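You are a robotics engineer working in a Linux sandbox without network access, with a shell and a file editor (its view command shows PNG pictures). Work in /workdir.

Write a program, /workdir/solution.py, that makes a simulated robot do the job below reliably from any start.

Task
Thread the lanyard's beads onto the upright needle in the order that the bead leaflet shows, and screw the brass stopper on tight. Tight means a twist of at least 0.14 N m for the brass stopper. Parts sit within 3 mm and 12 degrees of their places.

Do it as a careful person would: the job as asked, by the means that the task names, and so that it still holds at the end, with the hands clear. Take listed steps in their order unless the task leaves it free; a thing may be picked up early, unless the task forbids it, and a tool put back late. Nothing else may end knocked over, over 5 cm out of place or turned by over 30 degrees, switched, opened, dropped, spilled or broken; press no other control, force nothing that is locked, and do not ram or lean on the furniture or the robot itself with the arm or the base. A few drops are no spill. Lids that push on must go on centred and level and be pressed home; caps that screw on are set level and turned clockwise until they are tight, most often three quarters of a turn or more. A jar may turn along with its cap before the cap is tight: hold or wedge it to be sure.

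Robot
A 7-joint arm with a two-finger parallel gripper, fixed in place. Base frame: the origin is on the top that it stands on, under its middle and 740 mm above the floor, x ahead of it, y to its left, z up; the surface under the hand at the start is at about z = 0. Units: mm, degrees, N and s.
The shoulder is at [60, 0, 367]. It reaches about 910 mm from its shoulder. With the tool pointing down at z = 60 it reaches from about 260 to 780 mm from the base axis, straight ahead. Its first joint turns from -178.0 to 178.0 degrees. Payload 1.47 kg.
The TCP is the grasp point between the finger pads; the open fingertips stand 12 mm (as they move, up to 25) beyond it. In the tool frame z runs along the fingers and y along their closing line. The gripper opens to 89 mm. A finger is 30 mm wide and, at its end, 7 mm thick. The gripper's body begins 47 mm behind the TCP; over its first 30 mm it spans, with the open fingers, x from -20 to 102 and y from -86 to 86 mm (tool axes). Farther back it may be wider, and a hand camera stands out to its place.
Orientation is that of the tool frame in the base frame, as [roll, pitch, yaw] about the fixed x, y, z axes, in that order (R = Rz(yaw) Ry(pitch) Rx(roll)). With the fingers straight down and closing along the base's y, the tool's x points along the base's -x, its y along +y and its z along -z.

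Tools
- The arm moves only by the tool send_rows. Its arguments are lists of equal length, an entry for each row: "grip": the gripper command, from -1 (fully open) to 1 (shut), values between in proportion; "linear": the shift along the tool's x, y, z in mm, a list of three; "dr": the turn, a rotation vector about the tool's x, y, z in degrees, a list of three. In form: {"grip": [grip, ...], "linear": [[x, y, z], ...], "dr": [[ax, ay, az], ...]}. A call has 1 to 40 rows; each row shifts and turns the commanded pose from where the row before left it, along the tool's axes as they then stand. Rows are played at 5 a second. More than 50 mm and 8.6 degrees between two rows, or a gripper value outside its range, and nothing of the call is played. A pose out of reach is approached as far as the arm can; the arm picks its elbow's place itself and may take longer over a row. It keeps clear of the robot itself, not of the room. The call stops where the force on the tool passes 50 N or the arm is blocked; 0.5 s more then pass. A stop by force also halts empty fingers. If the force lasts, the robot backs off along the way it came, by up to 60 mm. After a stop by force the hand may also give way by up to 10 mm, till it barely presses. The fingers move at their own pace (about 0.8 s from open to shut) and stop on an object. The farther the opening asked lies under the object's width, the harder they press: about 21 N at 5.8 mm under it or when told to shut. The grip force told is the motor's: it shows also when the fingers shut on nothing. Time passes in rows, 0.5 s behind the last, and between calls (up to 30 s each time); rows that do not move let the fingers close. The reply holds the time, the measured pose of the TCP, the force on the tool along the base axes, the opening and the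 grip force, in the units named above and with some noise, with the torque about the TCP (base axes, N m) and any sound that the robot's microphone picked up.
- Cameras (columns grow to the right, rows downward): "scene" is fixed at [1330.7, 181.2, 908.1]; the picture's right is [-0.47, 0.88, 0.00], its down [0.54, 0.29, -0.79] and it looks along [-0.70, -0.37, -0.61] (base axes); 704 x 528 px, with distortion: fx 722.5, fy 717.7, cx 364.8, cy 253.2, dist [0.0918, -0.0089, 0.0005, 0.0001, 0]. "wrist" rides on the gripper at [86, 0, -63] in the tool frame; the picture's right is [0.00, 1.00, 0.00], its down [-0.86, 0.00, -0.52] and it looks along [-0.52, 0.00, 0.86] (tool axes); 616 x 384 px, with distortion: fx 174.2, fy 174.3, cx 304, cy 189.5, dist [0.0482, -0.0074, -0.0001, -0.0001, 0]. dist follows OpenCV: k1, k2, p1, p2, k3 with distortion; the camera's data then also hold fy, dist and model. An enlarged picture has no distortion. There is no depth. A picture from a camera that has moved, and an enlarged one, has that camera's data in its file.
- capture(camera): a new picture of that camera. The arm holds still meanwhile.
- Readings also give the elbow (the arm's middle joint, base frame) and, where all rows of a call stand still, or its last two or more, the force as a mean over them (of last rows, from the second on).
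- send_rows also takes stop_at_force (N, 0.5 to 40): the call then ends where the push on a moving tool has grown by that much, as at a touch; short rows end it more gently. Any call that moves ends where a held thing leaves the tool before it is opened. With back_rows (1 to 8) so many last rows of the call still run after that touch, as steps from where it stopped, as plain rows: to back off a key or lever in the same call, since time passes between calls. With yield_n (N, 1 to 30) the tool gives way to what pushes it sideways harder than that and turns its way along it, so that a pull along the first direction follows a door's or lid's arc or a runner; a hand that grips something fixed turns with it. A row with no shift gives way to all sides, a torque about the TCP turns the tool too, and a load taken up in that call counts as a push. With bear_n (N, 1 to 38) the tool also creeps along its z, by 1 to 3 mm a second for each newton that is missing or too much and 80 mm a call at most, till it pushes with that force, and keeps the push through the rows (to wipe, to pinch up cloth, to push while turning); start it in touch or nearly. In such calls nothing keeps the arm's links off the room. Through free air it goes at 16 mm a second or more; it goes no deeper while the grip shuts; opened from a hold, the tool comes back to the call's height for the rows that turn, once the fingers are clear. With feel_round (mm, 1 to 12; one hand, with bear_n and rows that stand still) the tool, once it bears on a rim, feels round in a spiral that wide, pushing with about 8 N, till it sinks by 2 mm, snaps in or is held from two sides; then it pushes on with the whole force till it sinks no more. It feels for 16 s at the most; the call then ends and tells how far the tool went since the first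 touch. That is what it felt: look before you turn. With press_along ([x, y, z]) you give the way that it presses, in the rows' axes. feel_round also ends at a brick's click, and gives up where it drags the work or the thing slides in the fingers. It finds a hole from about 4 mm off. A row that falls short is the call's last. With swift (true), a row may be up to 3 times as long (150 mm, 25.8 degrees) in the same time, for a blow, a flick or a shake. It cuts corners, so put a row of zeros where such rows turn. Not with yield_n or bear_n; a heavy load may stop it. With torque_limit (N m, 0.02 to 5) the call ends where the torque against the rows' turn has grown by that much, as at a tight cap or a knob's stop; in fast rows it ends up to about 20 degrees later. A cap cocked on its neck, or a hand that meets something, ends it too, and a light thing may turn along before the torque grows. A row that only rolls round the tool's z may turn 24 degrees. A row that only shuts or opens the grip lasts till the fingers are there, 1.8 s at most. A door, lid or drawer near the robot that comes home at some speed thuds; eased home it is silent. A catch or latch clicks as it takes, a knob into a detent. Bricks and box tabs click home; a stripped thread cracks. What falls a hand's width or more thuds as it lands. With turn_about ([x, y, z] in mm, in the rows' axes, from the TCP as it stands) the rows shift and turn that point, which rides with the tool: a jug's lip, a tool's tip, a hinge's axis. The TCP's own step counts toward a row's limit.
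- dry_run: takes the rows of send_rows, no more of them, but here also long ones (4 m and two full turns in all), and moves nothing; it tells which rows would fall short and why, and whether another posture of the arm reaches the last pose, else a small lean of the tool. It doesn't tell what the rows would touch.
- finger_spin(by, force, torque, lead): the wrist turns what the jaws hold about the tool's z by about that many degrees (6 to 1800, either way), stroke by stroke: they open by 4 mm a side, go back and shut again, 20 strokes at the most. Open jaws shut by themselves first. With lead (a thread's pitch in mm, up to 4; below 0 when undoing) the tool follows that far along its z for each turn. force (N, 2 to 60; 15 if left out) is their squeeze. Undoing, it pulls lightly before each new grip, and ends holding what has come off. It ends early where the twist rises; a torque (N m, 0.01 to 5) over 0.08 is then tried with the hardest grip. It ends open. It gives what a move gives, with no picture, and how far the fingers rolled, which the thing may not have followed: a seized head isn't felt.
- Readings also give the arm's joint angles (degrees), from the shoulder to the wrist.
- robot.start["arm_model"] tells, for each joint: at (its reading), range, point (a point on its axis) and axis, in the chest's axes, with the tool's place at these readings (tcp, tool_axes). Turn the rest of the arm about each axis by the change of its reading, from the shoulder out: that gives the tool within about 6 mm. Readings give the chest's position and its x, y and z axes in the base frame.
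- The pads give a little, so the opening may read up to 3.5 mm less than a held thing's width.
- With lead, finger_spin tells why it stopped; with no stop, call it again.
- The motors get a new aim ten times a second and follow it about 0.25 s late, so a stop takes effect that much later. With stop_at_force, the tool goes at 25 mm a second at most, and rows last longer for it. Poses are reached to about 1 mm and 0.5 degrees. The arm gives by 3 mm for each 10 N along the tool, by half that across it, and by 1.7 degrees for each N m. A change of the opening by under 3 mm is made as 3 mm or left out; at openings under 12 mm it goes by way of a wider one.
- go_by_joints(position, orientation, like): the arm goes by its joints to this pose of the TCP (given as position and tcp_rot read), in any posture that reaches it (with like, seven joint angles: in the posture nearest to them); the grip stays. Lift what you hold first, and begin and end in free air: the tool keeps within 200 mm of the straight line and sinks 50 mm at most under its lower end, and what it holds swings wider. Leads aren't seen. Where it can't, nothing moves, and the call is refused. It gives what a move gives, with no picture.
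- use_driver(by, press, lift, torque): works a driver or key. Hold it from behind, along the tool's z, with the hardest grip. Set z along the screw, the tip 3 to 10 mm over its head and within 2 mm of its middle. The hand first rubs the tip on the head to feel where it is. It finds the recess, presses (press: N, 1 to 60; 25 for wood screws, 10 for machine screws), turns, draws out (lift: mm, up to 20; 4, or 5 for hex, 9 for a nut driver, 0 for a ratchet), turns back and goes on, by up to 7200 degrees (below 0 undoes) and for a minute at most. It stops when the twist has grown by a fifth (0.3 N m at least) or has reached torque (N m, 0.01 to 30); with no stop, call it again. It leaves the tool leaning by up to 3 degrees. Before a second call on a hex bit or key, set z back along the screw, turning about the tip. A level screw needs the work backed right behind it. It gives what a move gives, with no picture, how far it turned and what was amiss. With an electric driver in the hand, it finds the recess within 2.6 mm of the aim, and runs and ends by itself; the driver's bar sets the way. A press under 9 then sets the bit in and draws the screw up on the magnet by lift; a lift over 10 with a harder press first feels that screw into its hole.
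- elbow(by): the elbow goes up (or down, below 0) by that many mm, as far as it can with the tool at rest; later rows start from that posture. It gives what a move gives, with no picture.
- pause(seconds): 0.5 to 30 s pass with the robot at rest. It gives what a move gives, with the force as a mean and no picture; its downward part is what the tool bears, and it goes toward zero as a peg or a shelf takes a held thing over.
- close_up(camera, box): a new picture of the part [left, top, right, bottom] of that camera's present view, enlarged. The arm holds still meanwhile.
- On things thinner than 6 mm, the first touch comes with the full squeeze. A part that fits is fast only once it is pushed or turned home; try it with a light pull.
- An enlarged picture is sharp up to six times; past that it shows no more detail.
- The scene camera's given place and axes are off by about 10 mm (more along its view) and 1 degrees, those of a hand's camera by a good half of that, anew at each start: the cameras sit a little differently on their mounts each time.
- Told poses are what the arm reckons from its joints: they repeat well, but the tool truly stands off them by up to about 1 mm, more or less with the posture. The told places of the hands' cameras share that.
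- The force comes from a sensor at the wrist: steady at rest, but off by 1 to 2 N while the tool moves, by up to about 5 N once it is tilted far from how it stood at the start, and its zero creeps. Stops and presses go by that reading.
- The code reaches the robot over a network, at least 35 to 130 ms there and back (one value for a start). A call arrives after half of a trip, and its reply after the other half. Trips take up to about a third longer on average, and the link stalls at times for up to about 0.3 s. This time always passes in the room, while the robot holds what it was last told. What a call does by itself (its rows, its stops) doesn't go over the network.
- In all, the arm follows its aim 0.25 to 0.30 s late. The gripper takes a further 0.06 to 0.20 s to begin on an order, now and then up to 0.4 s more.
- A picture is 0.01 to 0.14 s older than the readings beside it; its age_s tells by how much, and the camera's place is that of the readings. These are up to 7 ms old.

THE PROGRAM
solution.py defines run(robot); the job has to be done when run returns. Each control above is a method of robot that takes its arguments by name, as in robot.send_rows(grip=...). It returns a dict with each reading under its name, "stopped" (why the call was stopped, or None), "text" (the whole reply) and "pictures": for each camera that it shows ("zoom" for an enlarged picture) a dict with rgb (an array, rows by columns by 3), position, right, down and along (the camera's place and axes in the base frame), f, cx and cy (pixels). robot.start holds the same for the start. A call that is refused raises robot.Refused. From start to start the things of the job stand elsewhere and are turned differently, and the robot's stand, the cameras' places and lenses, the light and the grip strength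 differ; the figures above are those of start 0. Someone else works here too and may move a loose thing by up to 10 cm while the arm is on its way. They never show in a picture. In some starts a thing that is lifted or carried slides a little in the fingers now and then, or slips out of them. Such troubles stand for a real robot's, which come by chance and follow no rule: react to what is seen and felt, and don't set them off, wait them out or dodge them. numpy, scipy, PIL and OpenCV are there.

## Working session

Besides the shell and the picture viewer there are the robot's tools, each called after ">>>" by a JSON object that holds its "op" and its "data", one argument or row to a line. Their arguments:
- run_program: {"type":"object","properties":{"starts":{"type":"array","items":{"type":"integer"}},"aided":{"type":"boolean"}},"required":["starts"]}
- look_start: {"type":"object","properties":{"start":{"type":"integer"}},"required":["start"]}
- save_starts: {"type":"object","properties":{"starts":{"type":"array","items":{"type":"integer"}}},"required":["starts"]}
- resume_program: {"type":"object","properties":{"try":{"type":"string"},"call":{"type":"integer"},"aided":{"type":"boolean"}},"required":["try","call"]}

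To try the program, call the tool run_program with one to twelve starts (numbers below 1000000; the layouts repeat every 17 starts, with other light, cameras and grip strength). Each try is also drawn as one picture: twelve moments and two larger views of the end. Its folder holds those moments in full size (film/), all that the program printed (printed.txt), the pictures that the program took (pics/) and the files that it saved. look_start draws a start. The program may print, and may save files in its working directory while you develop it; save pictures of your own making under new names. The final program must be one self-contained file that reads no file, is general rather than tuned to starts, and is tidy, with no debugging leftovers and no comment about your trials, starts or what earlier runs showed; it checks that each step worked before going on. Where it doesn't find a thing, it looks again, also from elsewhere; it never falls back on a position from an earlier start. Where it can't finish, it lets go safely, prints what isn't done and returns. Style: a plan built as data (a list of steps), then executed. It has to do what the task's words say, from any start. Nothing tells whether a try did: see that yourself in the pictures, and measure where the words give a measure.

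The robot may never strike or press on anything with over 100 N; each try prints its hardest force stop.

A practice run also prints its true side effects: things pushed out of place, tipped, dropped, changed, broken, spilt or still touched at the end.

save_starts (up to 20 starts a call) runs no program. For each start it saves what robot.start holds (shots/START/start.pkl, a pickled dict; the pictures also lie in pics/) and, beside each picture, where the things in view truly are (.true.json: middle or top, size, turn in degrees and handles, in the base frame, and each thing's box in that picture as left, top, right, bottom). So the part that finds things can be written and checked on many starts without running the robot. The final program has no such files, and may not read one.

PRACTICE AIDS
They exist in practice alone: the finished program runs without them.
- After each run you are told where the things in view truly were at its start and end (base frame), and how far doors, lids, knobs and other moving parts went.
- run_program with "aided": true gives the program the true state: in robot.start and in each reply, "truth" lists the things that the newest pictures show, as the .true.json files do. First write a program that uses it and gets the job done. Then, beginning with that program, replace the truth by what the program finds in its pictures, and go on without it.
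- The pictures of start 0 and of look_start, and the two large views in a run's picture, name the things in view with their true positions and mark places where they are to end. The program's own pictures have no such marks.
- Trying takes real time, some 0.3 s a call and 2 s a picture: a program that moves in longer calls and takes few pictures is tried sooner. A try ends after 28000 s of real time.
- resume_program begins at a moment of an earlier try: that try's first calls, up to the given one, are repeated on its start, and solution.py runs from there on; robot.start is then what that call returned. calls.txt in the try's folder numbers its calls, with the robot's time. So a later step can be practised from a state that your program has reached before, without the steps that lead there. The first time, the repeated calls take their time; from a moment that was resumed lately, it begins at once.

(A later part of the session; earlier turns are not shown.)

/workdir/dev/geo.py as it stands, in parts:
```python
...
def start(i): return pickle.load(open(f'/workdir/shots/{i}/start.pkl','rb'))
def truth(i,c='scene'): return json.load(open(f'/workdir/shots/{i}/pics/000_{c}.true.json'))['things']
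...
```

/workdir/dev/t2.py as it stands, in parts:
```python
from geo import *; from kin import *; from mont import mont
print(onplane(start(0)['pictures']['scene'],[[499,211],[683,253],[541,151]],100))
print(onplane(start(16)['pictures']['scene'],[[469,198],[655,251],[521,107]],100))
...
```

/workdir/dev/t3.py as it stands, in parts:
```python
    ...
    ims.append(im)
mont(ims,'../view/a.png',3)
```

View /workdir/view/a.png

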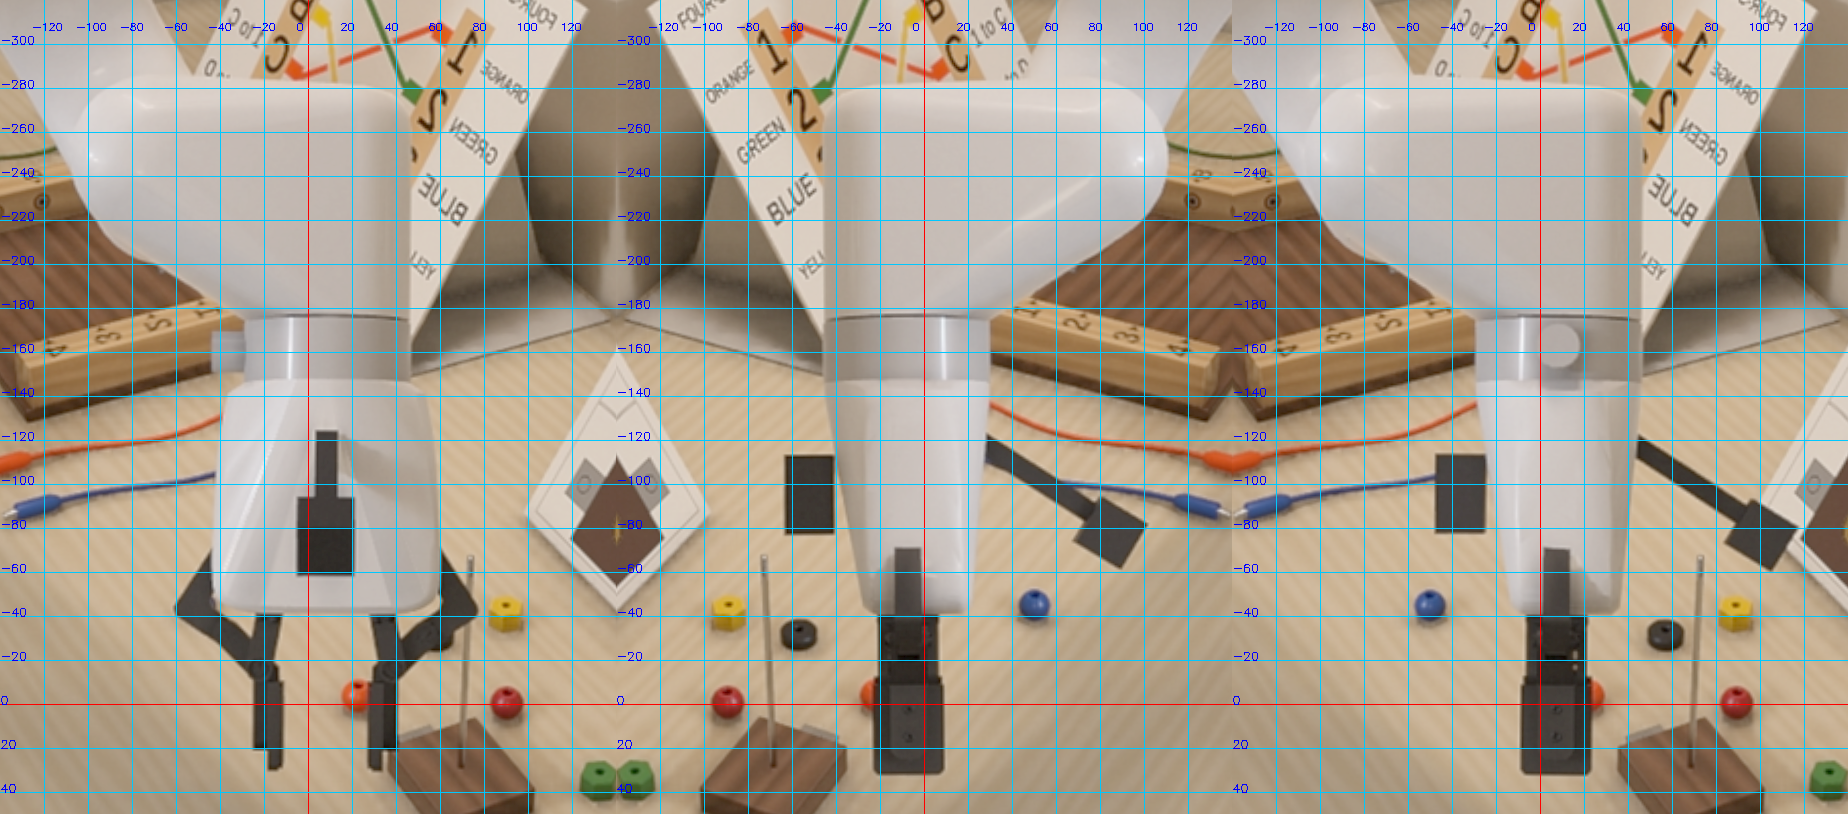

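```bash
cd /workdir/dev; cat > t4.py <<'EOF'
from geo import *
names='black orange blue yellow red green orange blue black brass'.split()
ref={i:truth(i%17)[:10] for i in range(37)}
cols={'black':(0,0,0),'orange':(255,120,0),'blue':(0,0,255),'yellow':(220,200,0),'red':(200,0,0),'green':(0,160,0),'brass':(120,80,160),'wood':(0,200,200)}
im=np.full((800,1600,3),255,np.uint8); W=[]
for i in range(37):
  for c in ('scene','wrist'):
    p=start(i)['pictures'][c]; rgb=p['rgb'].astype(float); T=truth(i,c); ws=[]
    for t in T:
        k=[j for j,r in enumerate(ref[i]) if r['name']==t['name'] and np.abs(np.array(r['centre'])-t['centre']).max()<2]
        if not k: continue
        l,tp,r,b=t['box']; u,v=(l+r)//2,(tp+b)//2
        if r-l<10 or u<25 or v<25: continue
        wood=np.median(rgb[v-22:v+22,u-22:u+22].reshape(-1,3),0); ws.append(wood)
        yy,xx=np.mgrid[:rgb.shape[0],:rgb.shape[1]]; d=np.hypot((xx-(l+r)/2+.5)/(r-l),(yy-(tp+b)/2+.5)/(b-tp))
        for nm,px in ((names[k[0]],rgb[(d<.33)&(d>.15)][::3]),('wood',rgb[(d>.8)&(d<1.2)][::60])):
            q=np.log((px+6)/(wood+6)); a=q[:,0]-q[:,1]; bb=q[:,2]-q[:,1]; L=np.log((px.max(1)+6)/(wood[0]+6))
            for x,y,z in zip(a,bb,L):
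                cv2.circle(im,(int(250+x*230),int(300-y*200)),1,cols[nm],-1)
                cv2.circle(im,(int(1250+y*160),int(100-z*250)),1,cols[nm],-1)
    if ws: W.append(np.median(ws,0))
for x in np.arange(-1,2.1,.5): cv2.line(im,(int(250+x*230),0),(int(250+x*230),800),(180,180,180)); cv2.putText(im,str(x),(int(250+x*230),12),0,.4,(0,0,0))
for y in np.arange(-2,1.6,.5):
    cv2.line(im,(0,int(300-y*200)),(780,int(300-y*200)),(180,180,180)); cv2.putText(im,str(y),(0,int(300-y*200)),0,.4,(0,0,0))
    cv2.line(im,(int(1250+y*160),0),(int(1250+y*160),800),(180,180,180)); cv2.putText(im,str(y),(int(1250+y*160),12),0,.4,(0,0,0))
for z in np.arange(-2.5,.1,.5): cv2.line(im,(850,int(100-z*250)),(1600,int(100-z*250)),(180,180,180)); cv2.putText(im,str(z),(850,int(100-z*250)),0,.4,(0,0,0))
Image.fromarray(im).save('../view/a.png'); W=np.array(W)
print(np.percentile(np.c_[W,W[:,0]/W[:,1],W[:,2]/W[:,1]],[0,5,50,95,100],axis=0))
EOF
python3 t4.py
```

```text
Traceback (most recent call last):
  File "/workdir/dev/t4.py", line 12, in <module>
    l,tp,r,b=t['box']; u,v=(l+r)//2,(tp+b)//2
             ~^^^^^^^
KeyError: 'box'
```

View /workdir/view/a.png

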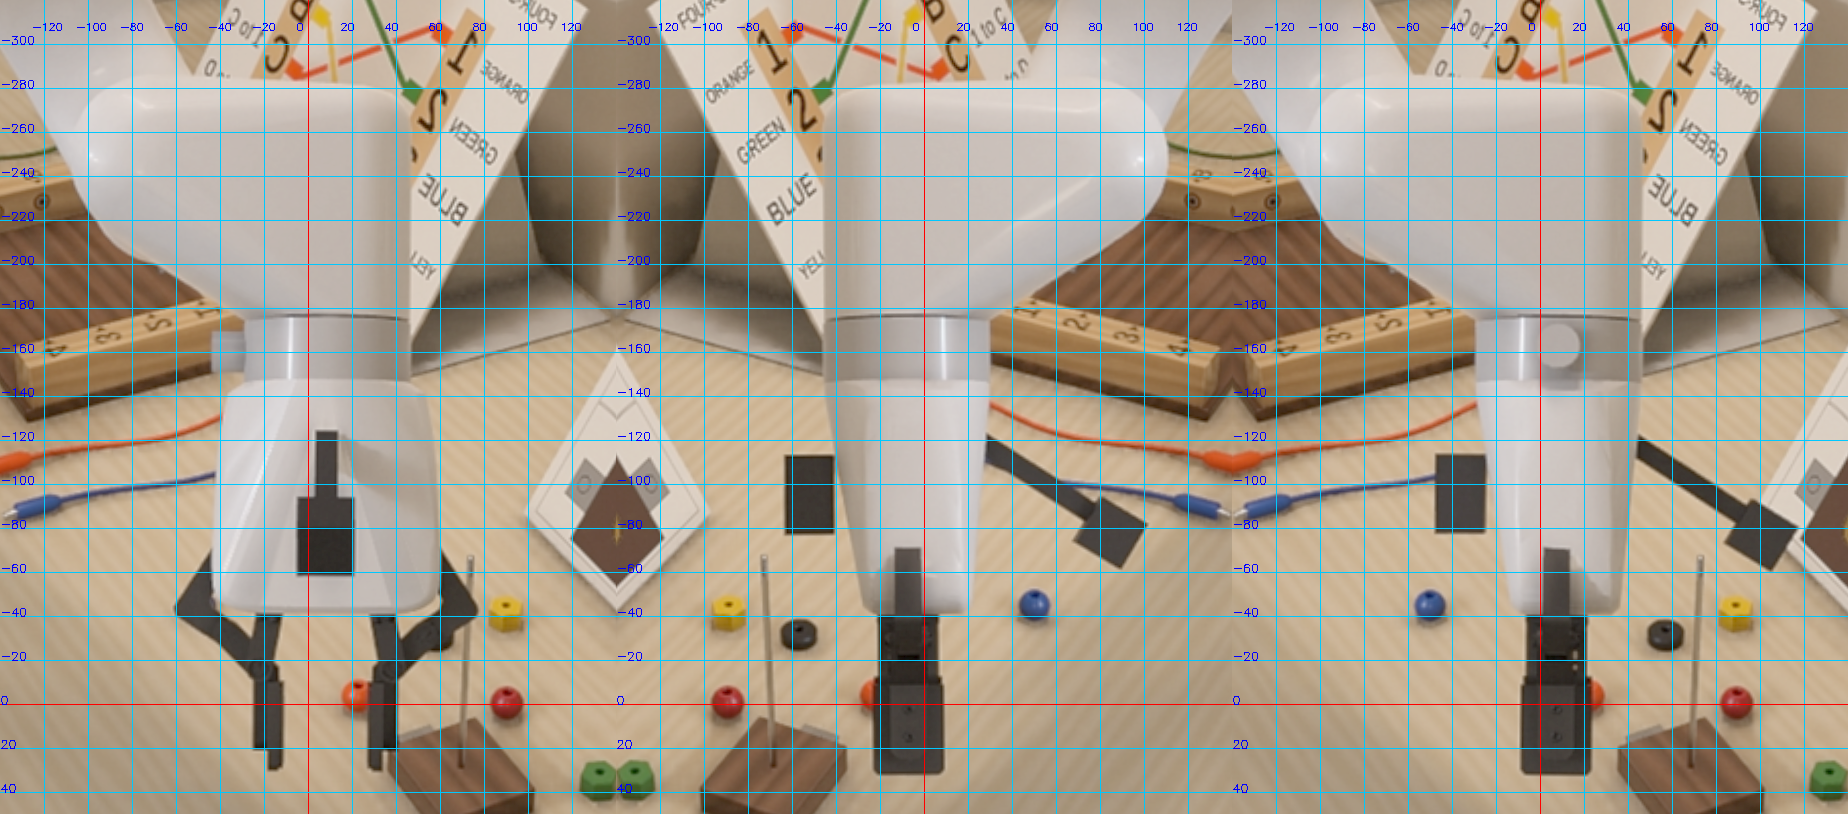

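```bash
cd /workdir/dev; sed -i "s/if not k: continue/if not k or 'box' not in t: continue/" t4.py; rm ../view/a.png; python3 t4.py
```

```text
[[131.   108.    76.5    1.1    0.67]
 [141.22 115.8   82.48   1.12   0.68]
 [167.75 139.5  102.     1.19   0.74]
 [196.43 168.4  123.92   1.26   0.78]
 [205.   173.5  132.5    1.3    0.79]]
```

View /workdir/view/a.png

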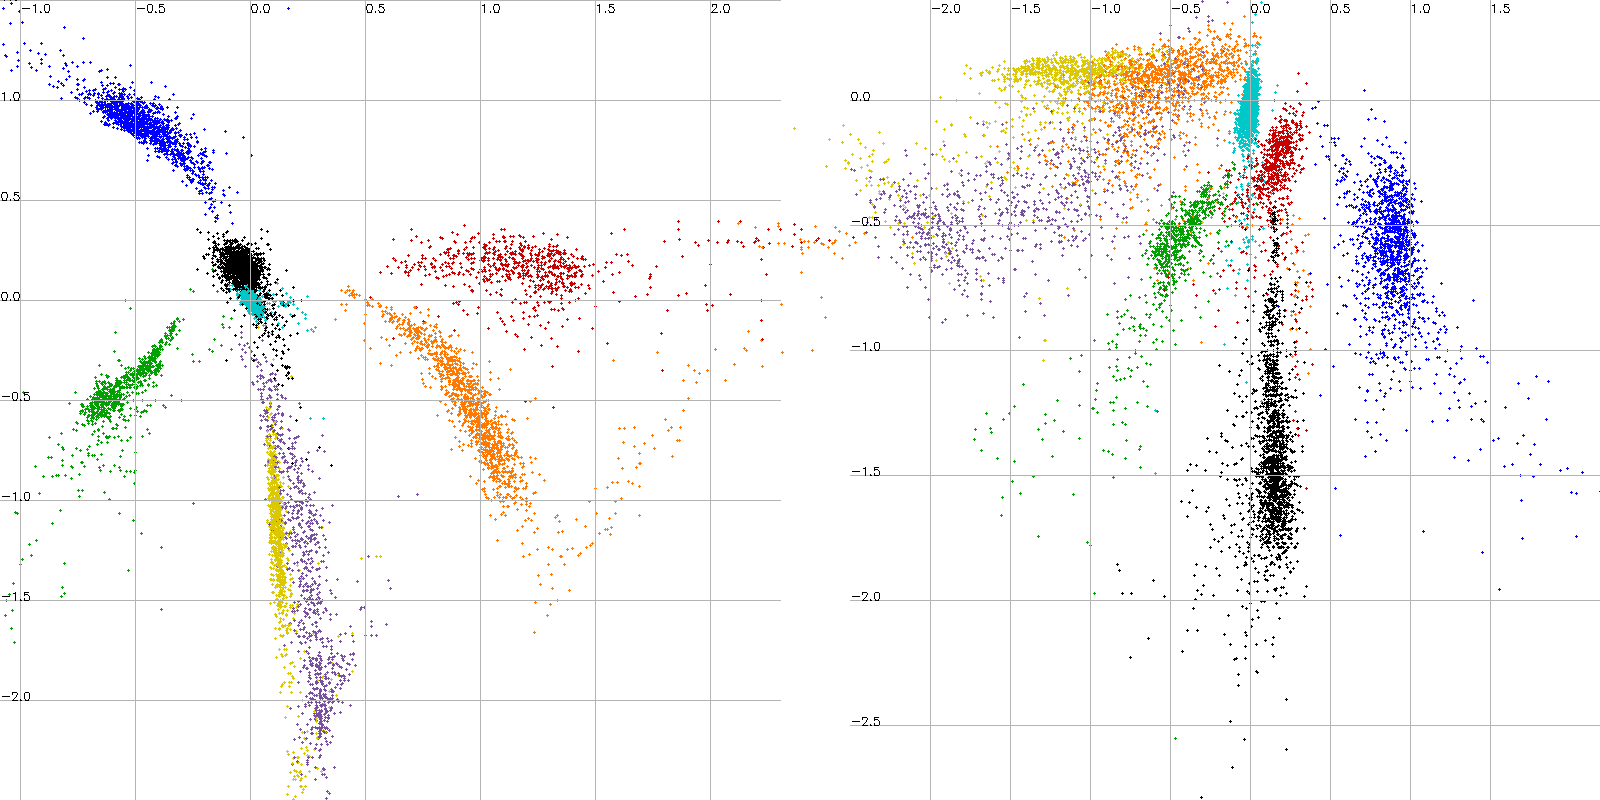

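```bash
cd /workdir; mkdir -p src; cat > src/a_base.py <<'EOF'
"""Thread the lanyard's beads on the needle as the leaflet shows, then screw the stopper tight.

Lengths are mm, angles degrees and forces N, in the base frame unless a name says otherwise.
"""
from dataclasses import dataclass, field, replace
from itertools import product

import cv2
import numpy as np
from scipy.ndimage import map_coordinates
from scipy.optimize import least_squares
from scipy.spatial.transform import Rotation

UP = np.array([0.0, 0.0, 1.0])

# The arm and its hand.
SHOULDER = np.array([60.0, 0.0, 367.0])
UPPER_ARM, FOREARM = 297.7, 351.2
WRIST_BACK, WRIST_ASIDE = 247.0, 76.0
LINK_RADIUS = 50.0
FULL_OPENING = 88.8
FINGER_TIP, FINGER_HALF_WIDTH = 25.7, 15.0
MAX_SPIN = 160.0

# The needle, its block and the leaflet.
NEEDLE_TOP, NEEDLE_RADIUS = 174.3, 2.0
BLOCK_HALF, BLOCK_TOP = np.array([35.0, 30.0]), 20.0
TABS_HALF, TABS_TOP = np.array([58.0, 13.0]), 7.0
BOARD_WIDTH, BOARD_HEIGHT, BOARD_LEAN, BOARD_DEPTH = 420.0, 297.0, 27.0, 193.0

TRAVEL_HEIGHT = 220.0
SURVEY_HEIGHT = 370.0


class Failure(Exception):
    """The job cannot be carried on."""


# ---------------------------------------------------------------- geometry

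def unit(vectors):
    vectors = np.asarray(vectors, float)
    return vectors / np.linalg.norm(vectors, axis=-1, keepdims=True)


def heading(angle):
    return np.array([np.cos(np.radians(angle)), np.sin(np.radians(angle)), 0.0])


def bearing(vector):
    return np.degrees(np.arctan2(vector[1], vector[0]))


def wrap(angle, period=360.0):
    return (angle + period / 2) % period - period / 2


def turn(axis, angle):
    return Rotation.from_rotvec(np.asarray(axis, float) * angle, degrees=True).as_matrix()


def at_height(point, z):
    return np.array([point[0], point[1], z], float)


def apart(a, b):
    """Distance along the table."""
    return float(np.hypot(a[0] - b[0], a[1] - b[1]))


@dataclass(frozen=True)
class Pose:
    """A TCP pose with the closing line level.

    yaw is the bearing of the hand's camera side; lean swings the fingertips toward that side.
    """
    position: np.ndarray
    yaw: float
    lean: float = 0.0

    @property
    def rotation(self):
        return turn(UP, self.yaw) @ np.diag([1.0, -1.0, -1.0]) @ turn((0, 1, 0), self.lean)

    @property
    def spin(self):
        """The yaw counted from the arm's own direction, which is about the last joint's angle."""
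        return wrap(self.yaw - bearing(self.position - SHOULDER))

    def shifted(self, shift):
        return replace(self, position=self.position + shift)

    def raised_to(self, z):
        return replace(self, position=at_height(self.position, z))

    def wrist_points(self):
        """The middles of the hand's link, the wrist and the elbow, or None when out of reach."""
        along = self.rotation[:, 2]
        hand = self.position - WRIST_BACK * along
        outward = unit(at_height(hand - SHOULDER, 0.0))
        aside = unit(np.cross(np.cross(UP, outward), along))
        wrist = hand + WRIST_ASIDE * aside
        span = np.linalg.norm(wrist - SHOULDER)
        if not 165 < span < UPPER_ARM + FOREARM - 8 or abs(self.spin) > MAX_SPIN:
            return None
        line = (wrist - SHOULDER) / span
        foot = (span ** 2 + UPPER_ARM ** 2 - FOREARM ** 2) / (2 * span)
        elbow = SHOULDER + foot * line + np.sqrt(UPPER_ARM ** 2 - foot ** 2) * unit(UP - line * line[2])
        forearm = unit(wrist - elbow)
        folded = forearm @ aside > 0 and forearm @ along < 0.1
        return None if folded else np.array([hand, wrist, elbow])

    def elbow_up_joints(self):
        """Joint angles of the plain posture with the arm in one upright plane."""
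        _, wrist, elbow = self.wrist_points()
        upper = np.degrees(np.arccos(unit(elbow - SHOULDER)[2]))
        upper *= np.sign((elbow - SHOULDER)[:2] @ (wrist - SHOULDER)[:2])
        fore = np.degrees(np.arccos(unit(wrist - elbow)[2]))
        second, fourth = upper - 10.2, fore - upper + 22.9
        return [bearing(self.position - SHOULDER), second, 0.0, fourth, 0.0,
                180.0 - self.lean - second - fourth, -self.spin]


def radial_pose(position, spin=0.0, lean=0.0):
    return Pose(np.asarray(position, float), bearing(position - SHOULDER) + spin, lean)


# ---------------------------------------------------------------- the arm

class Arm:
    """Moves the robot between poses and keeps its newest reading."""

    def __init__(self, robot):
        self.robot = robot
        self.reading = robot.start
        self.grip = -1.0

    @property
    def position(self):
        return np.array(self.reading["position"], float)

    @property
    def rotation(self):
        return Rotation.from_euler("xyz", self.reading["tcp_rot"], degrees=True).as_matrix()

    @property
    def pose(self):
        side, line, along = self.rotation.T
        return Pose(self.position, bearing(line) + 90.0, np.degrees(np.arctan2(side[2], -along[2])))

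    @property
    def opening(self):
        return self.reading["gripper_width"]

    def play(self, poses, rest=0, **options):
        """Passes through the poses, one a row. Returns why the arm stopped, or None."""
        position, rotation = self.position, self.rotation
        linear, dr = [], []
        for pose in poses:
            linear.append((rotation.T @ (pose.position - position)).tolist())
            dr.append(Rotation.from_matrix(rotation.T @ pose.rotation).as_rotvec(degrees=True).tolist())
            position, rotation = pose.position, pose.rotation
        still = [[0.0, 0.0, 0.0]] * rest
        return self.send(linear + still, dr + still, **options)

    def send(self, linear, dr, **options):
        for first in range(0, len(linear), 40):
            rows = slice(first, first + 40)
            self.reading = self.robot.send_rows(grip=[self.grip] * len(linear[rows]),
                                                linear=linear[rows], dr=dr[rows], **options)
            if self.reading["stopped"]:
                break
        return self.reading["stopped"]

    def way_to(self, goal, start=None, step=40.0):
        """Poses on the straight line to the goal, turning the way that the last joint allows."""
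        start = start or self.pose
        swing = wrap(bearing(goal.position - SHOULDER) - bearing(start.position - SHOULDER))
        yaw, lean = swing + goal.spin - start.spin, goal.lean - start.lean
        shift = goal.position - start.position
        count = int(max(1, np.ceil(np.linalg.norm(shift) / step), np.ceil(np.hypot(yaw, lean) / 7.5)))
        return [Pose(start.position + shift * t, start.yaw + yaw * t, start.lean + lean * t)
                for t in np.arange(1, count + 1) / count]

    def move(self, goal, step=40.0, rest=0, **options):
        return self.play(self.way_to(goal, step=step), rest, **options)

    def travel(self, goal, rest=0):
        """Rises above the needle, crosses over and sinks to the goal."""
        start = self.pose
        corners = [start.raised_to(max(start.position[2], TRAVEL_HEIGHT)),
                   goal.raised_to(max(goal.position[2], TRAVEL_HEIGHT)), goal]
        poses = []
        for corner in corners:
            if np.linalg.norm(corner.position - start.position) > 2 or corner is corners[1]:
                poses += self.way_to(corner, start) + [corner]
                start = corner
        return self.play(poses, rest)

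    def nudge(self, shift, step=40.0, rest=0, **options):
        """Shifts the commanded pose without turning it."""
        count = int(max(1, np.ceil(np.linalg.norm(shift) / step)))
        row, zero = (self.rotation.T @ shift / count).tolist(), [0.0, 0.0, 0.0]
        return self.send([row] * count + [zero] * rest, [zero] * (count + rest), **options)

    def set_opening(self, width, wait=True):
        self.grip = float(np.clip(1 - 2 * width / FULL_OPENING, -1, 1))
        if wait:
            self.nudge(np.zeros(3), rest=2)

    def unfold_to(self, goal):
        """Goes by the joints into the plain elbow-up posture."""
        orientation = Rotation.from_matrix(goal.rotation).as_euler("xyz", degrees=True)
        self.reading = self.robot.go_by_joints(position=goal.position.tolist(), orientation=orientation.tolist(),
                                               like=[float(angle) for angle in goal.elbow_up_joints()])

EOF
cat > src/b_view.py <<'EOF'

# ---------------------------------------------------------------- pictures

class View:
    """A picture with its camera. mount is the error of the told camera pose: a shift and a turn."""

    def __init__(self, picture, mount=None):
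        self.rgb = np.asarray(picture["rgb"], np.float32)
        self.height, self.width = self.rgb.shape[:2]
        self.focal = float(picture["f"])
        self.matrix = np.array([[self.focal, 0, picture["cx"]],
                                [0, picture.get("fy", self.focal), picture["cy"]], [0, 0, 1.0]])
        self.distortion = np.array(picture.get("dist", np.zeros(5)), float)
        self.told_origin = np.array(picture["position"], float)
        self.told_axes = np.array([picture["right"], picture["down"], picture["along"]], float).T
        self.mount = np.zeros(6) if mount is None else mount

    @property
    def origin(self):
        return self.told_origin + self.told_axes @ self.mount[:3]

    @property
    def axes(self):
        return self.told_axes @ turn(self.mount[3:], 1.0)

    def own_rays(self, pixels):
        flat = cv2.undistortPoints(np.array(pixels, float).reshape(-1, 1, 2), self.matrix, self.distortion)
        return unit(np.column_stack([flat[:, 0], np.ones(len(flat))]))

    def rays(self, pixels):
        return self.own_rays(pixels) @ self.axes.T

    def on_plane(self, pixels, z):
        rays = self.rays(pixels)
        return self.origin + rays * ((z - self.origin[2]) / np.minimum(rays[:, 2:], -1e-3))

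    def own_pixels(self, points):
        flat = points[..., :2] / np.maximum(points[..., 2:], 1e-3)
        square = np.minimum((flat ** 2).sum(-1, keepdims=True), 5.0)
        flat = flat * (1 + self.distortion[0] * square + self.distortion[1] * square ** 2)
        return flat * np.diag(self.matrix)[:2] + self.matrix[:2, 2]

    def pixels(self, points):
        return self.own_pixels((np.asarray(points, float) - self.origin) @ self.axes)

    def scale(self, point):
        """Pixels for each mm at that point."""
        return self.focal / max((point - self.origin) @ self.axes[:, 2], 1.0)

    def shows(self, points, margin=0.0):
        pixels = self.pixels(points)
        return ((pixels >= margin) & (pixels <= np.array([self.width, self.height]) - 1 - margin)).all(-1)

    def sample(self, image, points):
        """The image at a grid of places in the room; nan where they are out of the picture."""
        pixels = self.pixels(points).clip(-9, 9999).astype(np.float32)
        return cv2.remap(image.astype(np.float32), pixels, None, cv2.INTER_LINEAR,
                         borderMode=cv2.BORDER_CONSTANT, borderValue=(np.nan,) * 4)


def table_colour(views):
    """The median of the pixels in the pictures' middles that look like light wood."""
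    pixels = np.concatenate([view.rgb[view.height // 5:-view.height // 3:2, view.width // 4:-view.width // 4:2]
                             .reshape(-1, 3) for view in views])
    red, green, blue = pixels.T
    wooden = (green > 70) & (red > 1.05 * green) & (red < 1.4 * green) & (blue > 0.55 * green) & (blue < 0.83 * green)
    return np.median(pixels[wooden] if wooden.any() else pixels, axis=0)


def tones(rgb, wood, blur=0.7):
    """Log redness, log blueness and log brightness of each pixel; all are zero for the table."""
    logs = np.log((cv2.GaussianBlur(rgb, (0, 0), blur) + 10) / (wood + 10))
    return logs[..., 0] - logs[..., 1], logs[..., 2] - logs[..., 1], logs.mean(-1)


def colour_masks(rgb, wood):
    """Which pixels have each family of colours."""
    red, blue, light = tones(rgb, wood)
    bare = (abs(red) < 0.14) & (blue > -0.3) & (blue < 0.08) & (light > -0.85)
    return {
        "table": bare,
        "paper": (abs(red + 0.04) < 0.1) & (blue > 0.1) & (blue < 0.36) & (light > -0.3),
        "block": (red > 0.1) & (red < 0.62) & (abs(blue) < 0.25) & (light < -0.35),
        "reddish": (red > 0.36) & (red + 0.3 * blue > 0.2) & (red + 0.55 * light > 0.12),
        "yellowish": (blue < -0.42) & (red > -0.12) & (red + 0.3 * blue <= 0.2),
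        "green": (red < -0.17) & (blue < 0.08),
        "blue": (blue > 0.4) & (red < 0.02),
        "black": (abs(red + 0.03) < 0.17) & (abs(blue - 0.05) < 0.35) & ((light < -0.95) | ((blue > 0.08) & (light < -0.3))),
    }


def disc_kernel(radius):
    size = 2 * max(int(round(radius)), 1) + 1
    return cv2.getStructuringElement(cv2.MORPH_ELLIPSE, (size, size))


def outlines(mask, smallest):
    contours, _ = cv2.findContours(mask.astype(np.uint8), cv2.RETR_EXTERNAL, cv2.CHAIN_APPROX_NONE)
    return [contour[:, 0] for contour in contours if cv2.contourArea(contour) >= smallest]


def share_around(mask, outline, near, far):
    """The share of the mask in a band from near to far pixels outside an outline."""
    low = np.maximum(outline.min(0) - int(far) - 1, 0).astype(int)
    high = (outline.max(0) + int(far) + 2).astype(int)
    window = mask[low[1]:high[1], low[0]:high[0]]
    outside = np.ones(window.shape, np.uint8)
    cv2.fillConvexPoly(outside, cv2.convexHull((outline - low).astype(np.int32)), 0)
    distance = cv2.distanceTransform(outside, cv2.DIST_L2, 3)
    band = (distance > near) & (distance <= far)
    return float(window[band].mean()) if band.any() else 0.0


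def find_block(view, wood):
    """The middle of the top and the bearing of the long side of the needle's block, or None."""
    masks = colour_masks(view.rgb, wood)
    best, least = None, 1.0
    for outline in outlines(cv2.morphologyEx(masks["block"].astype(np.uint8), cv2.MORPH_OPEN, disc_kernel(2)), 120):
        flat = view.on_plane(outline, BLOCK_TOP)[:, :2].astype(np.float32)
        middle, sides, angle = cv2.minAreaRect(flat)
        middle = at_height(middle, BLOCK_TOP)
        scale = view.scale(middle)
        misfit = np.abs(np.sort(sides)[::-1] - 2 * BLOCK_HALF).max() / 30
        if misfit < 1:
            misfit += 1.5 * (1 - share_around(masks["table"], outline, 3 * scale, 30 * scale))
        if misfit < least:
            best, least = (middle, angle + 90.0 * (sides[1] > sides[0])), misfit
    return best

EOF
cat > dev/build.sh <<'EOF'
#!/bin/sh
cd /workdir; cat src/[a-z]_*.py > dev/sol.py
EOF
chmod +x dev/build.sh; dev/build.sh; cd dev; cat > t5.py <<'EOF'
from geo import start
from sol import *
for i in range(37):
    o=[]
    for c in ('scene','wrist'):
        v=View(start(i)['pictures'][c]); w=table_colour([v]); b=find_block(v,w)
        o.append(str(w.round())+(' %5.0f %5.0f %4.0f'%(*b[0][:2],wrap(b[1],180)) if b else ' none            '))
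    print(i,i%17,*o)
EOF
python3 t5.py | sort -k2n -k1n
```

```text
0 0 [157. 130.  95.]   535  -327    0 [137. 116.  87.]   510  -320   -0
17 0 [177. 147. 102.]   520  -309    0 [206. 182. 135.]   506  -333    0
34 0 [170. 145. 109.]   498  -340   -1 [175. 148. 112.]   517  -325    0
1 1 [163. 137. 104.]   171  -557  -46 [146. 123.  95.]   164  -564  -45
18 1 [174. 153. 116.]   173  -559  -46 [163. 148. 114.]   170  -548  -46
35 1 [155. 140. 109.]   163  -557  -44 [182. 162. 126.]   159  -560  -45
2 2 [166. 134.  97.]   613  -322    1 [161. 138. 102.]   602  -305   -0
19 2 [141. 121.  91.]   626  -343    1 [161. 132.  98.]   605  -326    1
36 2 [154. 128.  97.]   602  -339   -0 [179. 156. 122.]   616  -332    0
3 3 [173. 144. 109.]   576  -324    0 [181. 153. 115.]   573  -328    0
20 3 [172. 141.  96.]   581  -310   -0 [153. 132.  94.]   567  -323   -2
4 4 [152. 123.  86.]   268  -606  -44 [171. 136.  98.]   260  -594  -42
21 4 [163. 132.  91.]   291  -600  -44 [183. 158. 120.]   278  -589  -46
5 5 [134. 112.  84.]   624  -325    2 [137. 114.  83.]   612  -335   -0
22 5 [187. 144.  98.]   634  -330    1 [177. 143. 102.]   603  -339   -0
6 6 [164. 140. 109.]   613  -237   -0 [179. 157. 125.]   604  -223    0
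23 6 [163. 131.  94.]   604  -242    0 [162. 135.  99.]   609  -231   90
7 7 [175. 147. 109.]   266   477   90 [152. 132. 101.]   260   461    0
24 7 [149. 123.  92.]   282   433  -89 [161. 134.  99.]   267   458  -90
8 8 [146. 133. 103.]   569  -220   -1 [163. 140. 106.]   556  -223    2
25 8 [154. 137. 104.]   577  -230    0 [180. 151. 114.]   542  -228    0
9 9 [171. 140. 102.]   587  -213    1 [177. 147. 108.]   563  -234    1
26 9 [170. 142. 104.]   567  -230    0 [179. 161. 124.]   562  -225   -0
10 10 [187. 151. 105.]   498  -283    0 [191. 153. 110.]   509  -277    0
27 10 [206. 174. 127.]   529  -281    0 [177. 150. 111.]   507  -260    1
11 11 [141. 114.  77.]   515    97   44 [145. 123.  89.]   519   125   44
28 11 [180. 160. 120.]   521   137   45 [171. 146. 108.]   509   135   44
12 12 [191. 164. 122.]   404  -316    1 [157. 134.  99.]   414  -326   -1
29 12 [174. 141. 102.]   410  -347    0 [187. 152. 109.]   414  -325   -0
13 13 [186. 161. 122.]   301   405   89 [176. 153. 118.]   313   408  -90
30 13 [187. 157. 124.]   347   427   90 [199. 157. 119.]   315   413  -90
14 14 [166. 142. 106.]   562  -260   -0 [181. 154. 117.]   565  -277    2
31 14 [180. 160. 123.]   561  -260    0 [162. 134. 101.]   568  -281    1
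15 15 [176. 153. 111.]   509   130   47 [164. 138. 106.]   518   137   46
32 15 [151. 129. 102.]   535   158   45 [161. 137. 107.]   514   138   44
16 16 [171. 134.  94.]   375  -265   -1 [189. 152. 111.]   367  -275    0
33 16 [163. 140. 104.]   343  -297    1 [180. 159. 122.]   359  -279   -0
```

```bash
cd /workdir; cat > src/c_find.py <<'EOF'

@dataclass(frozen=True)
class Board:
    """A leaning leaflet: the middle of its foot edge and the bearing in which it leans back."""
    foot: np.ndarray
    back: float

    def points(self, across, down):
        """Places on the page, in mm from its top left corner."""
        right = heading(self.back - 90)
        rising = np.sin(np.radians(BOARD_LEAN)) * heading(self.back) + np.cos(np.radians(BOARD_LEAN)) * UP
        across, down = np.asarray(across, float)[..., None], np.asarray(down, float)[..., None]
        return self.foot + (across - BOARD_WIDTH / 2) * right + (BOARD_HEIGHT - down) * rising


def find_boards(views, wood, near):
    """Leaflets whose foot edge faces a place on the table, nearest first."""
    cell, half = 3.0, 250
    steps = np.arange(-half, half + 1) * cell
    grid = at_height(near, 0.0) + np.stack([*np.meshgrid(steps, steps), np.zeros((len(steps),) * 2)], -1)
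    total, count = np.zeros(grid.shape[:2]), np.zeros(grid.shape[:2])
    for view in views:
        masks = colour_masks(view.rgb, wood)
        seen = np.nan_to_num(view.sample(masks["paper"].astype(float) - masks["table"], grid))
        total, count = total + seen, count + abs(seen)
    paper = (total / np.maximum(count, 1)).astype(np.float32)
    length, found = int(BOARD_WIDTH / cell), []
    for back in np.arange(0.0, 360.0, 1.0):
        axes = np.column_stack([heading(back)[:2], heading(back - 90)[:2]])
        warp = np.column_stack([axes, half - axes @ [0, half]])
        turned = cv2.warpAffine(paper, warp, (half * 3 // 4, 2 * half + 1), flags=cv2.INTER_LINEAR | cv2.WARP_INVERSE_MAP)
        strip = cv2.blur(turned, (3, 1))
        edge = np.roll(strip, -2, 1) - np.roll(strip, 2, 1)
        edge[:, :12] = edge[:, -3:] = 0
        whole, end = cv2.blur(edge, (1, length)), cv2.blur(edge, (1, 9))
        score = whole - 0.15 * (np.roll(end, length // 2 + 5, 0) + np.roll(end, -length // 2 - 5, 0))
        row, column = np.unravel_index(np.argmax(score), score.shape)
        foot = at_height(near[:2] + axes @ [column * cell, (row - half) * cell], 0.0)
        found.append((score[row, column], Board(foot, back)))
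    score, board = max(found, key=lambda entry: entry[0])
    return board if score > 0.9 else None


@dataclass(frozen=True)
class Sighting:
    family: str
    pixel: np.ndarray
    view: View

    @property
    def place(self):
        return self.view.on_plane(self.pixel, 8.0)[0]


FAMILIES = ("reddish", "yellowish", "green", "blue", "black")


def sight_parts(view, wood):
    """Bead-sized patches of one colour family that stand mostly on bare table."""
    masks = colour_masks(view.rgb, wood)
    ground = masks["table"] | masks["block"]
    scale = view.focal / view.origin[2]
    sightings = []
    for family in FAMILIES:
        mask = cv2.morphologyEx(masks[family].astype(np.uint8), cv2.MORPH_CLOSE, disc_kernel(1.2 * scale))
        for outline in outlines(mask, 20):
            hull = cv2.convexHull(outline)
            moments = cv2.moments(hull)
            pixel = np.array([moments["m10"], moments["m01"]]) / moments["m00"]
            ray, rim = view.rays(pixel)[0], view.rays(hull[:, 0])
            if ray[2] > -0.45 or hull.min() < 2 or (hull.max(0) > [view.width - 3, view.height - 3]).any():
                continue
            distance = (8.0 - view.origin[2]) / ray[2]
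            side = unit(np.cross(ray, view.axes[:, 1]))
            flat = distance * np.column_stack([rim @ side, rim @ np.cross(ray, side)])
            narrow, wide = sorted(np.array(cv2.minAreaRect(flat.astype(np.float32))[1]) + distance / view.focal)
            if not (13 < narrow and 16 < wide < 31 and cv2.contourArea(outline) > 0.7 * moments["m00"]):
                continue
            local = view.scale(view.origin + distance * ray)
            if share_around(ground, outline, 2 + 2 * local, 2 + 12 * local) > 0.6:
                sightings.append(Sighting(family, pixel, view))
    return sightings

EOF
dev/build.sh; cd dev; cat > t6.py <<'EOF'
from geo import start,truth
from sol import *
import time
fam='black reddish blue yellowish reddish green reddish blue black yellowish'.split()
for i in range(37):
    T=truth(i%17)[:10]; o=[]
    for c in ('scene','wrist'):
        v=View(start(i)['pictures'][c]); w=table_colour([v]); b=find_block(v,w)
        t0=time.time(); B=find_boards([v],w,b[0]); t1=time.time()
        S=sight_parts(v,w); hit=set(); false=[]
        for s in S:
            k=[j for j in range(10) if fam[j]==s.family and apart(T[j]['centre'],s.place)<45]
            if k: hit.add(min(k,key=lambda j:apart(T[j]['centre'],s.place)))
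            else: false.append((s.family[:3],*s.place[:2].round().astype(int).tolist()))
        o.append(f"{c[0]} {B and ((B.foot+96*heading(B.back))[:2].round(),float(B.back))} miss {sorted(set(range(10))-hit)} false {false}".replace('array',''))
    print(i,i%17,*o)
print(t1-t0)
EOF
python3 t6.py | sort -k2n -k1n | tr -s ' '
```

```text
0 0 s (([ 522., -601.]), 271.0) miss [] false [('yel', -259, -464), ('gre', -317, -461), ('bla', 574, -328)] w (([ 513., -593.]), 270.0) miss [2, 5, 9] false [('yel', 394, -558), ('bla', 468, -321)]
0.9605412483215332
17 0 s (([ 520., -576.]), 270.0) miss [] false [('yel', 396, -519)] w (([ 512., -597.]), 270.0) miss [0, 2, 4, 5, 6, 7, 9] false [('yel', 399, -541)]
34 0 s (([ 493., -610.]), 269.0) miss [] false [('yel', 369, -551)] w (([ 517., -598.]), 270.0) miss [2, 9] false [('yel', 397, -565), ('bla', 474, -325)]
1 1 s (([ 25., -802.]), 224.0) miss [] false [('yel', -20, -675), ('bla', 141, -525), ('bla', 202, -590)] w (([ 35., -816.]), 225.0) miss [2, 3, 4] false [('yel', 2, -700)]
18 1 s (([ 29., -804.]), 226.0) miss [2] false [('yel', -28, -675)] w (([ 720., -1113.]), 23.0) miss [1, 5, 9] false []
35 1 s (([ 29., -805.]), 227.0) miss [] false [('yel', -20, -685), ('bla', 131, -530), ('bla', 195, -587)] w (([ 30., -811.]), 226.0) miss [0, 2, 3, 4, 6, 7, 8] false []
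2 2 s (([ 588., -595.]), 269.0) miss [] false [('yel', 467, -534)] w (([ 583., -581.]), 269.0) miss [0, 2, 7, 9] false [('yel', 473, -554)]
19 2 s (([ 605., -619.]), 270.0) miss [] false [('yel', 485, -559), ('bla', 673, -343)] w (([ 602., -593.]), 270.0) miss [0, 2, 4, 5, 6, 7, 8, 9] false [('bla', 11, -403)]
36 2 s (([ 571., -614.]), 269.0) miss [] false [('yel', 449, -557), ('bla', 648, -339)] w (([ 593., -617.]), 269.0) miss [2, 7] false [('yel', 487, -591)]
3 3 s (([ 581., -597.]), 271.0) miss [] false [('yel', 449, -543), ('bla', 547, -461)] w (([ 581., -604.]), 271.0) miss [0, 2, 8, 9] false [('yel', 468, -571), ('bla', 546, -468), ('bla', 531, -327)]
20 3 s (([ 587., -580.]), 270.0) miss [] false [('yel', 465, -524)] w (([ 345., -929.]), 206.0) miss [0, 2, 3, 4, 5, 6, 7, 8, 9] false []
4 4 s (([ 57., -776.]), 229.0) miss [] false [('yel', -1, -653)] w (([ 69., -766.]), 228.0) miss [0, 1, 2, 3, 4, 6, 7, 8, 9] false []
21 4 s (([ 83., -768.]), 228.0) miss [] false [('yel', 28, -644), ('bla', 323, -632)] w (([ 173., -853.]), 228.0) miss [5] false [('bla', 248, -560)]
5 5 s (([1221., -493.]), 270.0) miss [] false [('red', 207, -202), ('yel', 507, -533), ('bla', 668, -323)] w (([ 630., -590.]), 274.0) miss [0, 2, 4, 5, 6, 7, 8] false [('yel', 522, -549)]
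22 5 s (([ 646., -590.]), 274.0) miss [] false [('yel', 524, -545), ('bla', 593, -330), ('bla', 681, -328)] w (([ 623., -594.]), 273.0) miss [0, 1, 2, 3, 4, 5, 6, 7, 8, 9] false []
6 6 s (([ 594., -509.]), 268.0) miss [] false [('yel', 464, -446)] w (([ 606., -488.]), 269.0) miss [0, 1, 2, 3, 4, 5, 6, 7, 8, 9] false [('yel', 500, -444)]
23 6 s (([ 587., -512.]), 269.0) miss [] false [('yel', 456, -453)] w (([ 605., -504.]), 268.0) miss [1, 4, 6, 7, 8, 9] false [('yel', 499, -467), ('bla', 568, -229)]
7 7 s (([533., 477.]), 2.0) miss [] false [('yel', 478, 351)] w (([542., 462.]), 2.0) miss [0, 1, 2, 4, 5, 7, 8, 9] false []
24 7 s (([552., 436.]), 3.0) miss [9] false [('yel', 500, 304)] w (([537., 461.]), 3.0) miss [0, 1, 2, 4, 5, 7, 9] false [('yel', 396, -340)]
8 8 s (([ 552., -463.]), 271.0) miss [] false [('yel', 422, -408), ('bla', 522, -316)] w (([ 542., -467.]), 271.0) miss [2, 3, 4] false [('yel', 428, -411), ('bla', 766, -226), ('bla', 512, -317)]
25 8 s (([ 563., -477.]), 271.0) miss [] false [('yel', 442, -427), ('bla', 534, -232), ('bla', 624, -230)] w (([ 546., -465.]), 271.0) miss [0, 2, 3, 4, 5, 6, 7, 8, 9] false [('bla', 508, -321)]
9 9 s (([ 584., -477.]), 270.0) miss [] false [('yel', 457, -420)] w (([ 578., -492.]), 270.0) miss [0, 1, 2, 4, 6, 7, 8] false []
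26 9 s (([ 588., -494.]), 270.0) miss [] false [('yel', 444, -436), ('bla', 563, -353)] w (([ 568., -492.]), 270.0) miss [2] false [('yel', 451, -430), ('bla', 561, -349), ('bla', 551, -272)]
10 10 s (([ 513., -559.]), 270.0) miss [] false [('yel', 364, -511)] w (([ 539., -556.]), 270.0) miss [4, 8, 9] false [('yel', 424, -524), ('bla', 466, -278)]
27 10 s (([ 553., -554.]), 270.0) miss [] false [('yel', 419, -497)] w (([ 537., -536.]), 270.0) miss [4, 8] false [('yel', 428, -510), ('bla', 467, -261)]
11 11 s (([ 653., -126.]), 315.0) miss [9] false [('yel', 470, -41), ('yel', 530, -179), ('bla', 482, 64), ('bla', 548, 130), ('bla', 668, 91)] w (([664., -70.]), 315.0) miss [2, 4, 5] false []
28 11 s (([659., -81.]), 315.0) miss [] false [('yel', 522, -146), ('blu', 346, -219)] w (([649., -73.]), 315.0) miss [2, 4] false [('yel', 531, -132), ('bla', 379, 138)]
12 12 s (([1001., -484.]), 270.0) miss [] false [('yel', 200, -469), ('bla', 362, -314), ('bla', 450, -314)] w (([ 371., -556.]), 261.0) miss [2, 4, 8, 9] false [('yel', 215, -472)]
29 12 s (([ 483., -979.]), 326.0) miss [] false [('yel', 148, -539)] w (([ 370., -561.]), 261.0) miss [2, 4, 9] false [('yel', 214, -477)]
13 13 s (([564., 391.]), 357.0) miss [0] false [('yel', 500, 266)] w (([586., 398.]), 358.0) miss [2, 4, 7, 9] false []
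30 13 s (([620., 423.]), 358.0) miss [6] false [('yel', 564, 291), ('bla', 350, 385)] w (([581., 405.]), 359.0) miss [1, 2, 4, 6, 7, 9] false [('yel', 447, -380), ('blu', 200, 52)]
14 14 s (([ 562., -524.]), 272.0) miss [9] false [('yel', 431, -473)] w (([ 588., -537.]), 273.0) miss [0, 2, 4, 5, 6, 7, 8] false []
31 14 s (([ 563., -524.]), 273.0) miss [] false [('yel', 430, -473), ('bla', 320, -613)] w (([ 572., -551.]), 272.0) miss [4] false [('yel', 454, -523), ('bla', 527, -280)]
15 15 s (([704., -58.]), 316.0) miss [] false [('yel', 581, -105), ('bla', 542, 163)] w (([709., -37.]), 315.0) miss [2, 7] false [('bla', 676, 310)]
32 15 s (([715., -35.]), 315.0) miss [] false [('yel', 584, -93)] w (([703., -51.]), 315.0) miss [2, 6, 7, 9] false [('yel', 588, -109), ('bla', 675, 107), ('bla', 483, 110)]
16 16 s (([ 367., -535.]), 269.0) miss [] false [('yel', 223, -481), ('yel', -431, -157), ('bla', 414, -265)] w (([ 402., -543.]), 269.0) miss [5, 9] false [('yel', 245, -481)]
33 16 s (([ 352., -573.]), 270.0) miss [] false [('yel', 229, -519)] w (([ 368., -543.]), 270.0) miss [0, 2, 4, 5, 8] false [('yel', 256, -477), ('bla', 445, -393), ('bla', 318, -276)]
```

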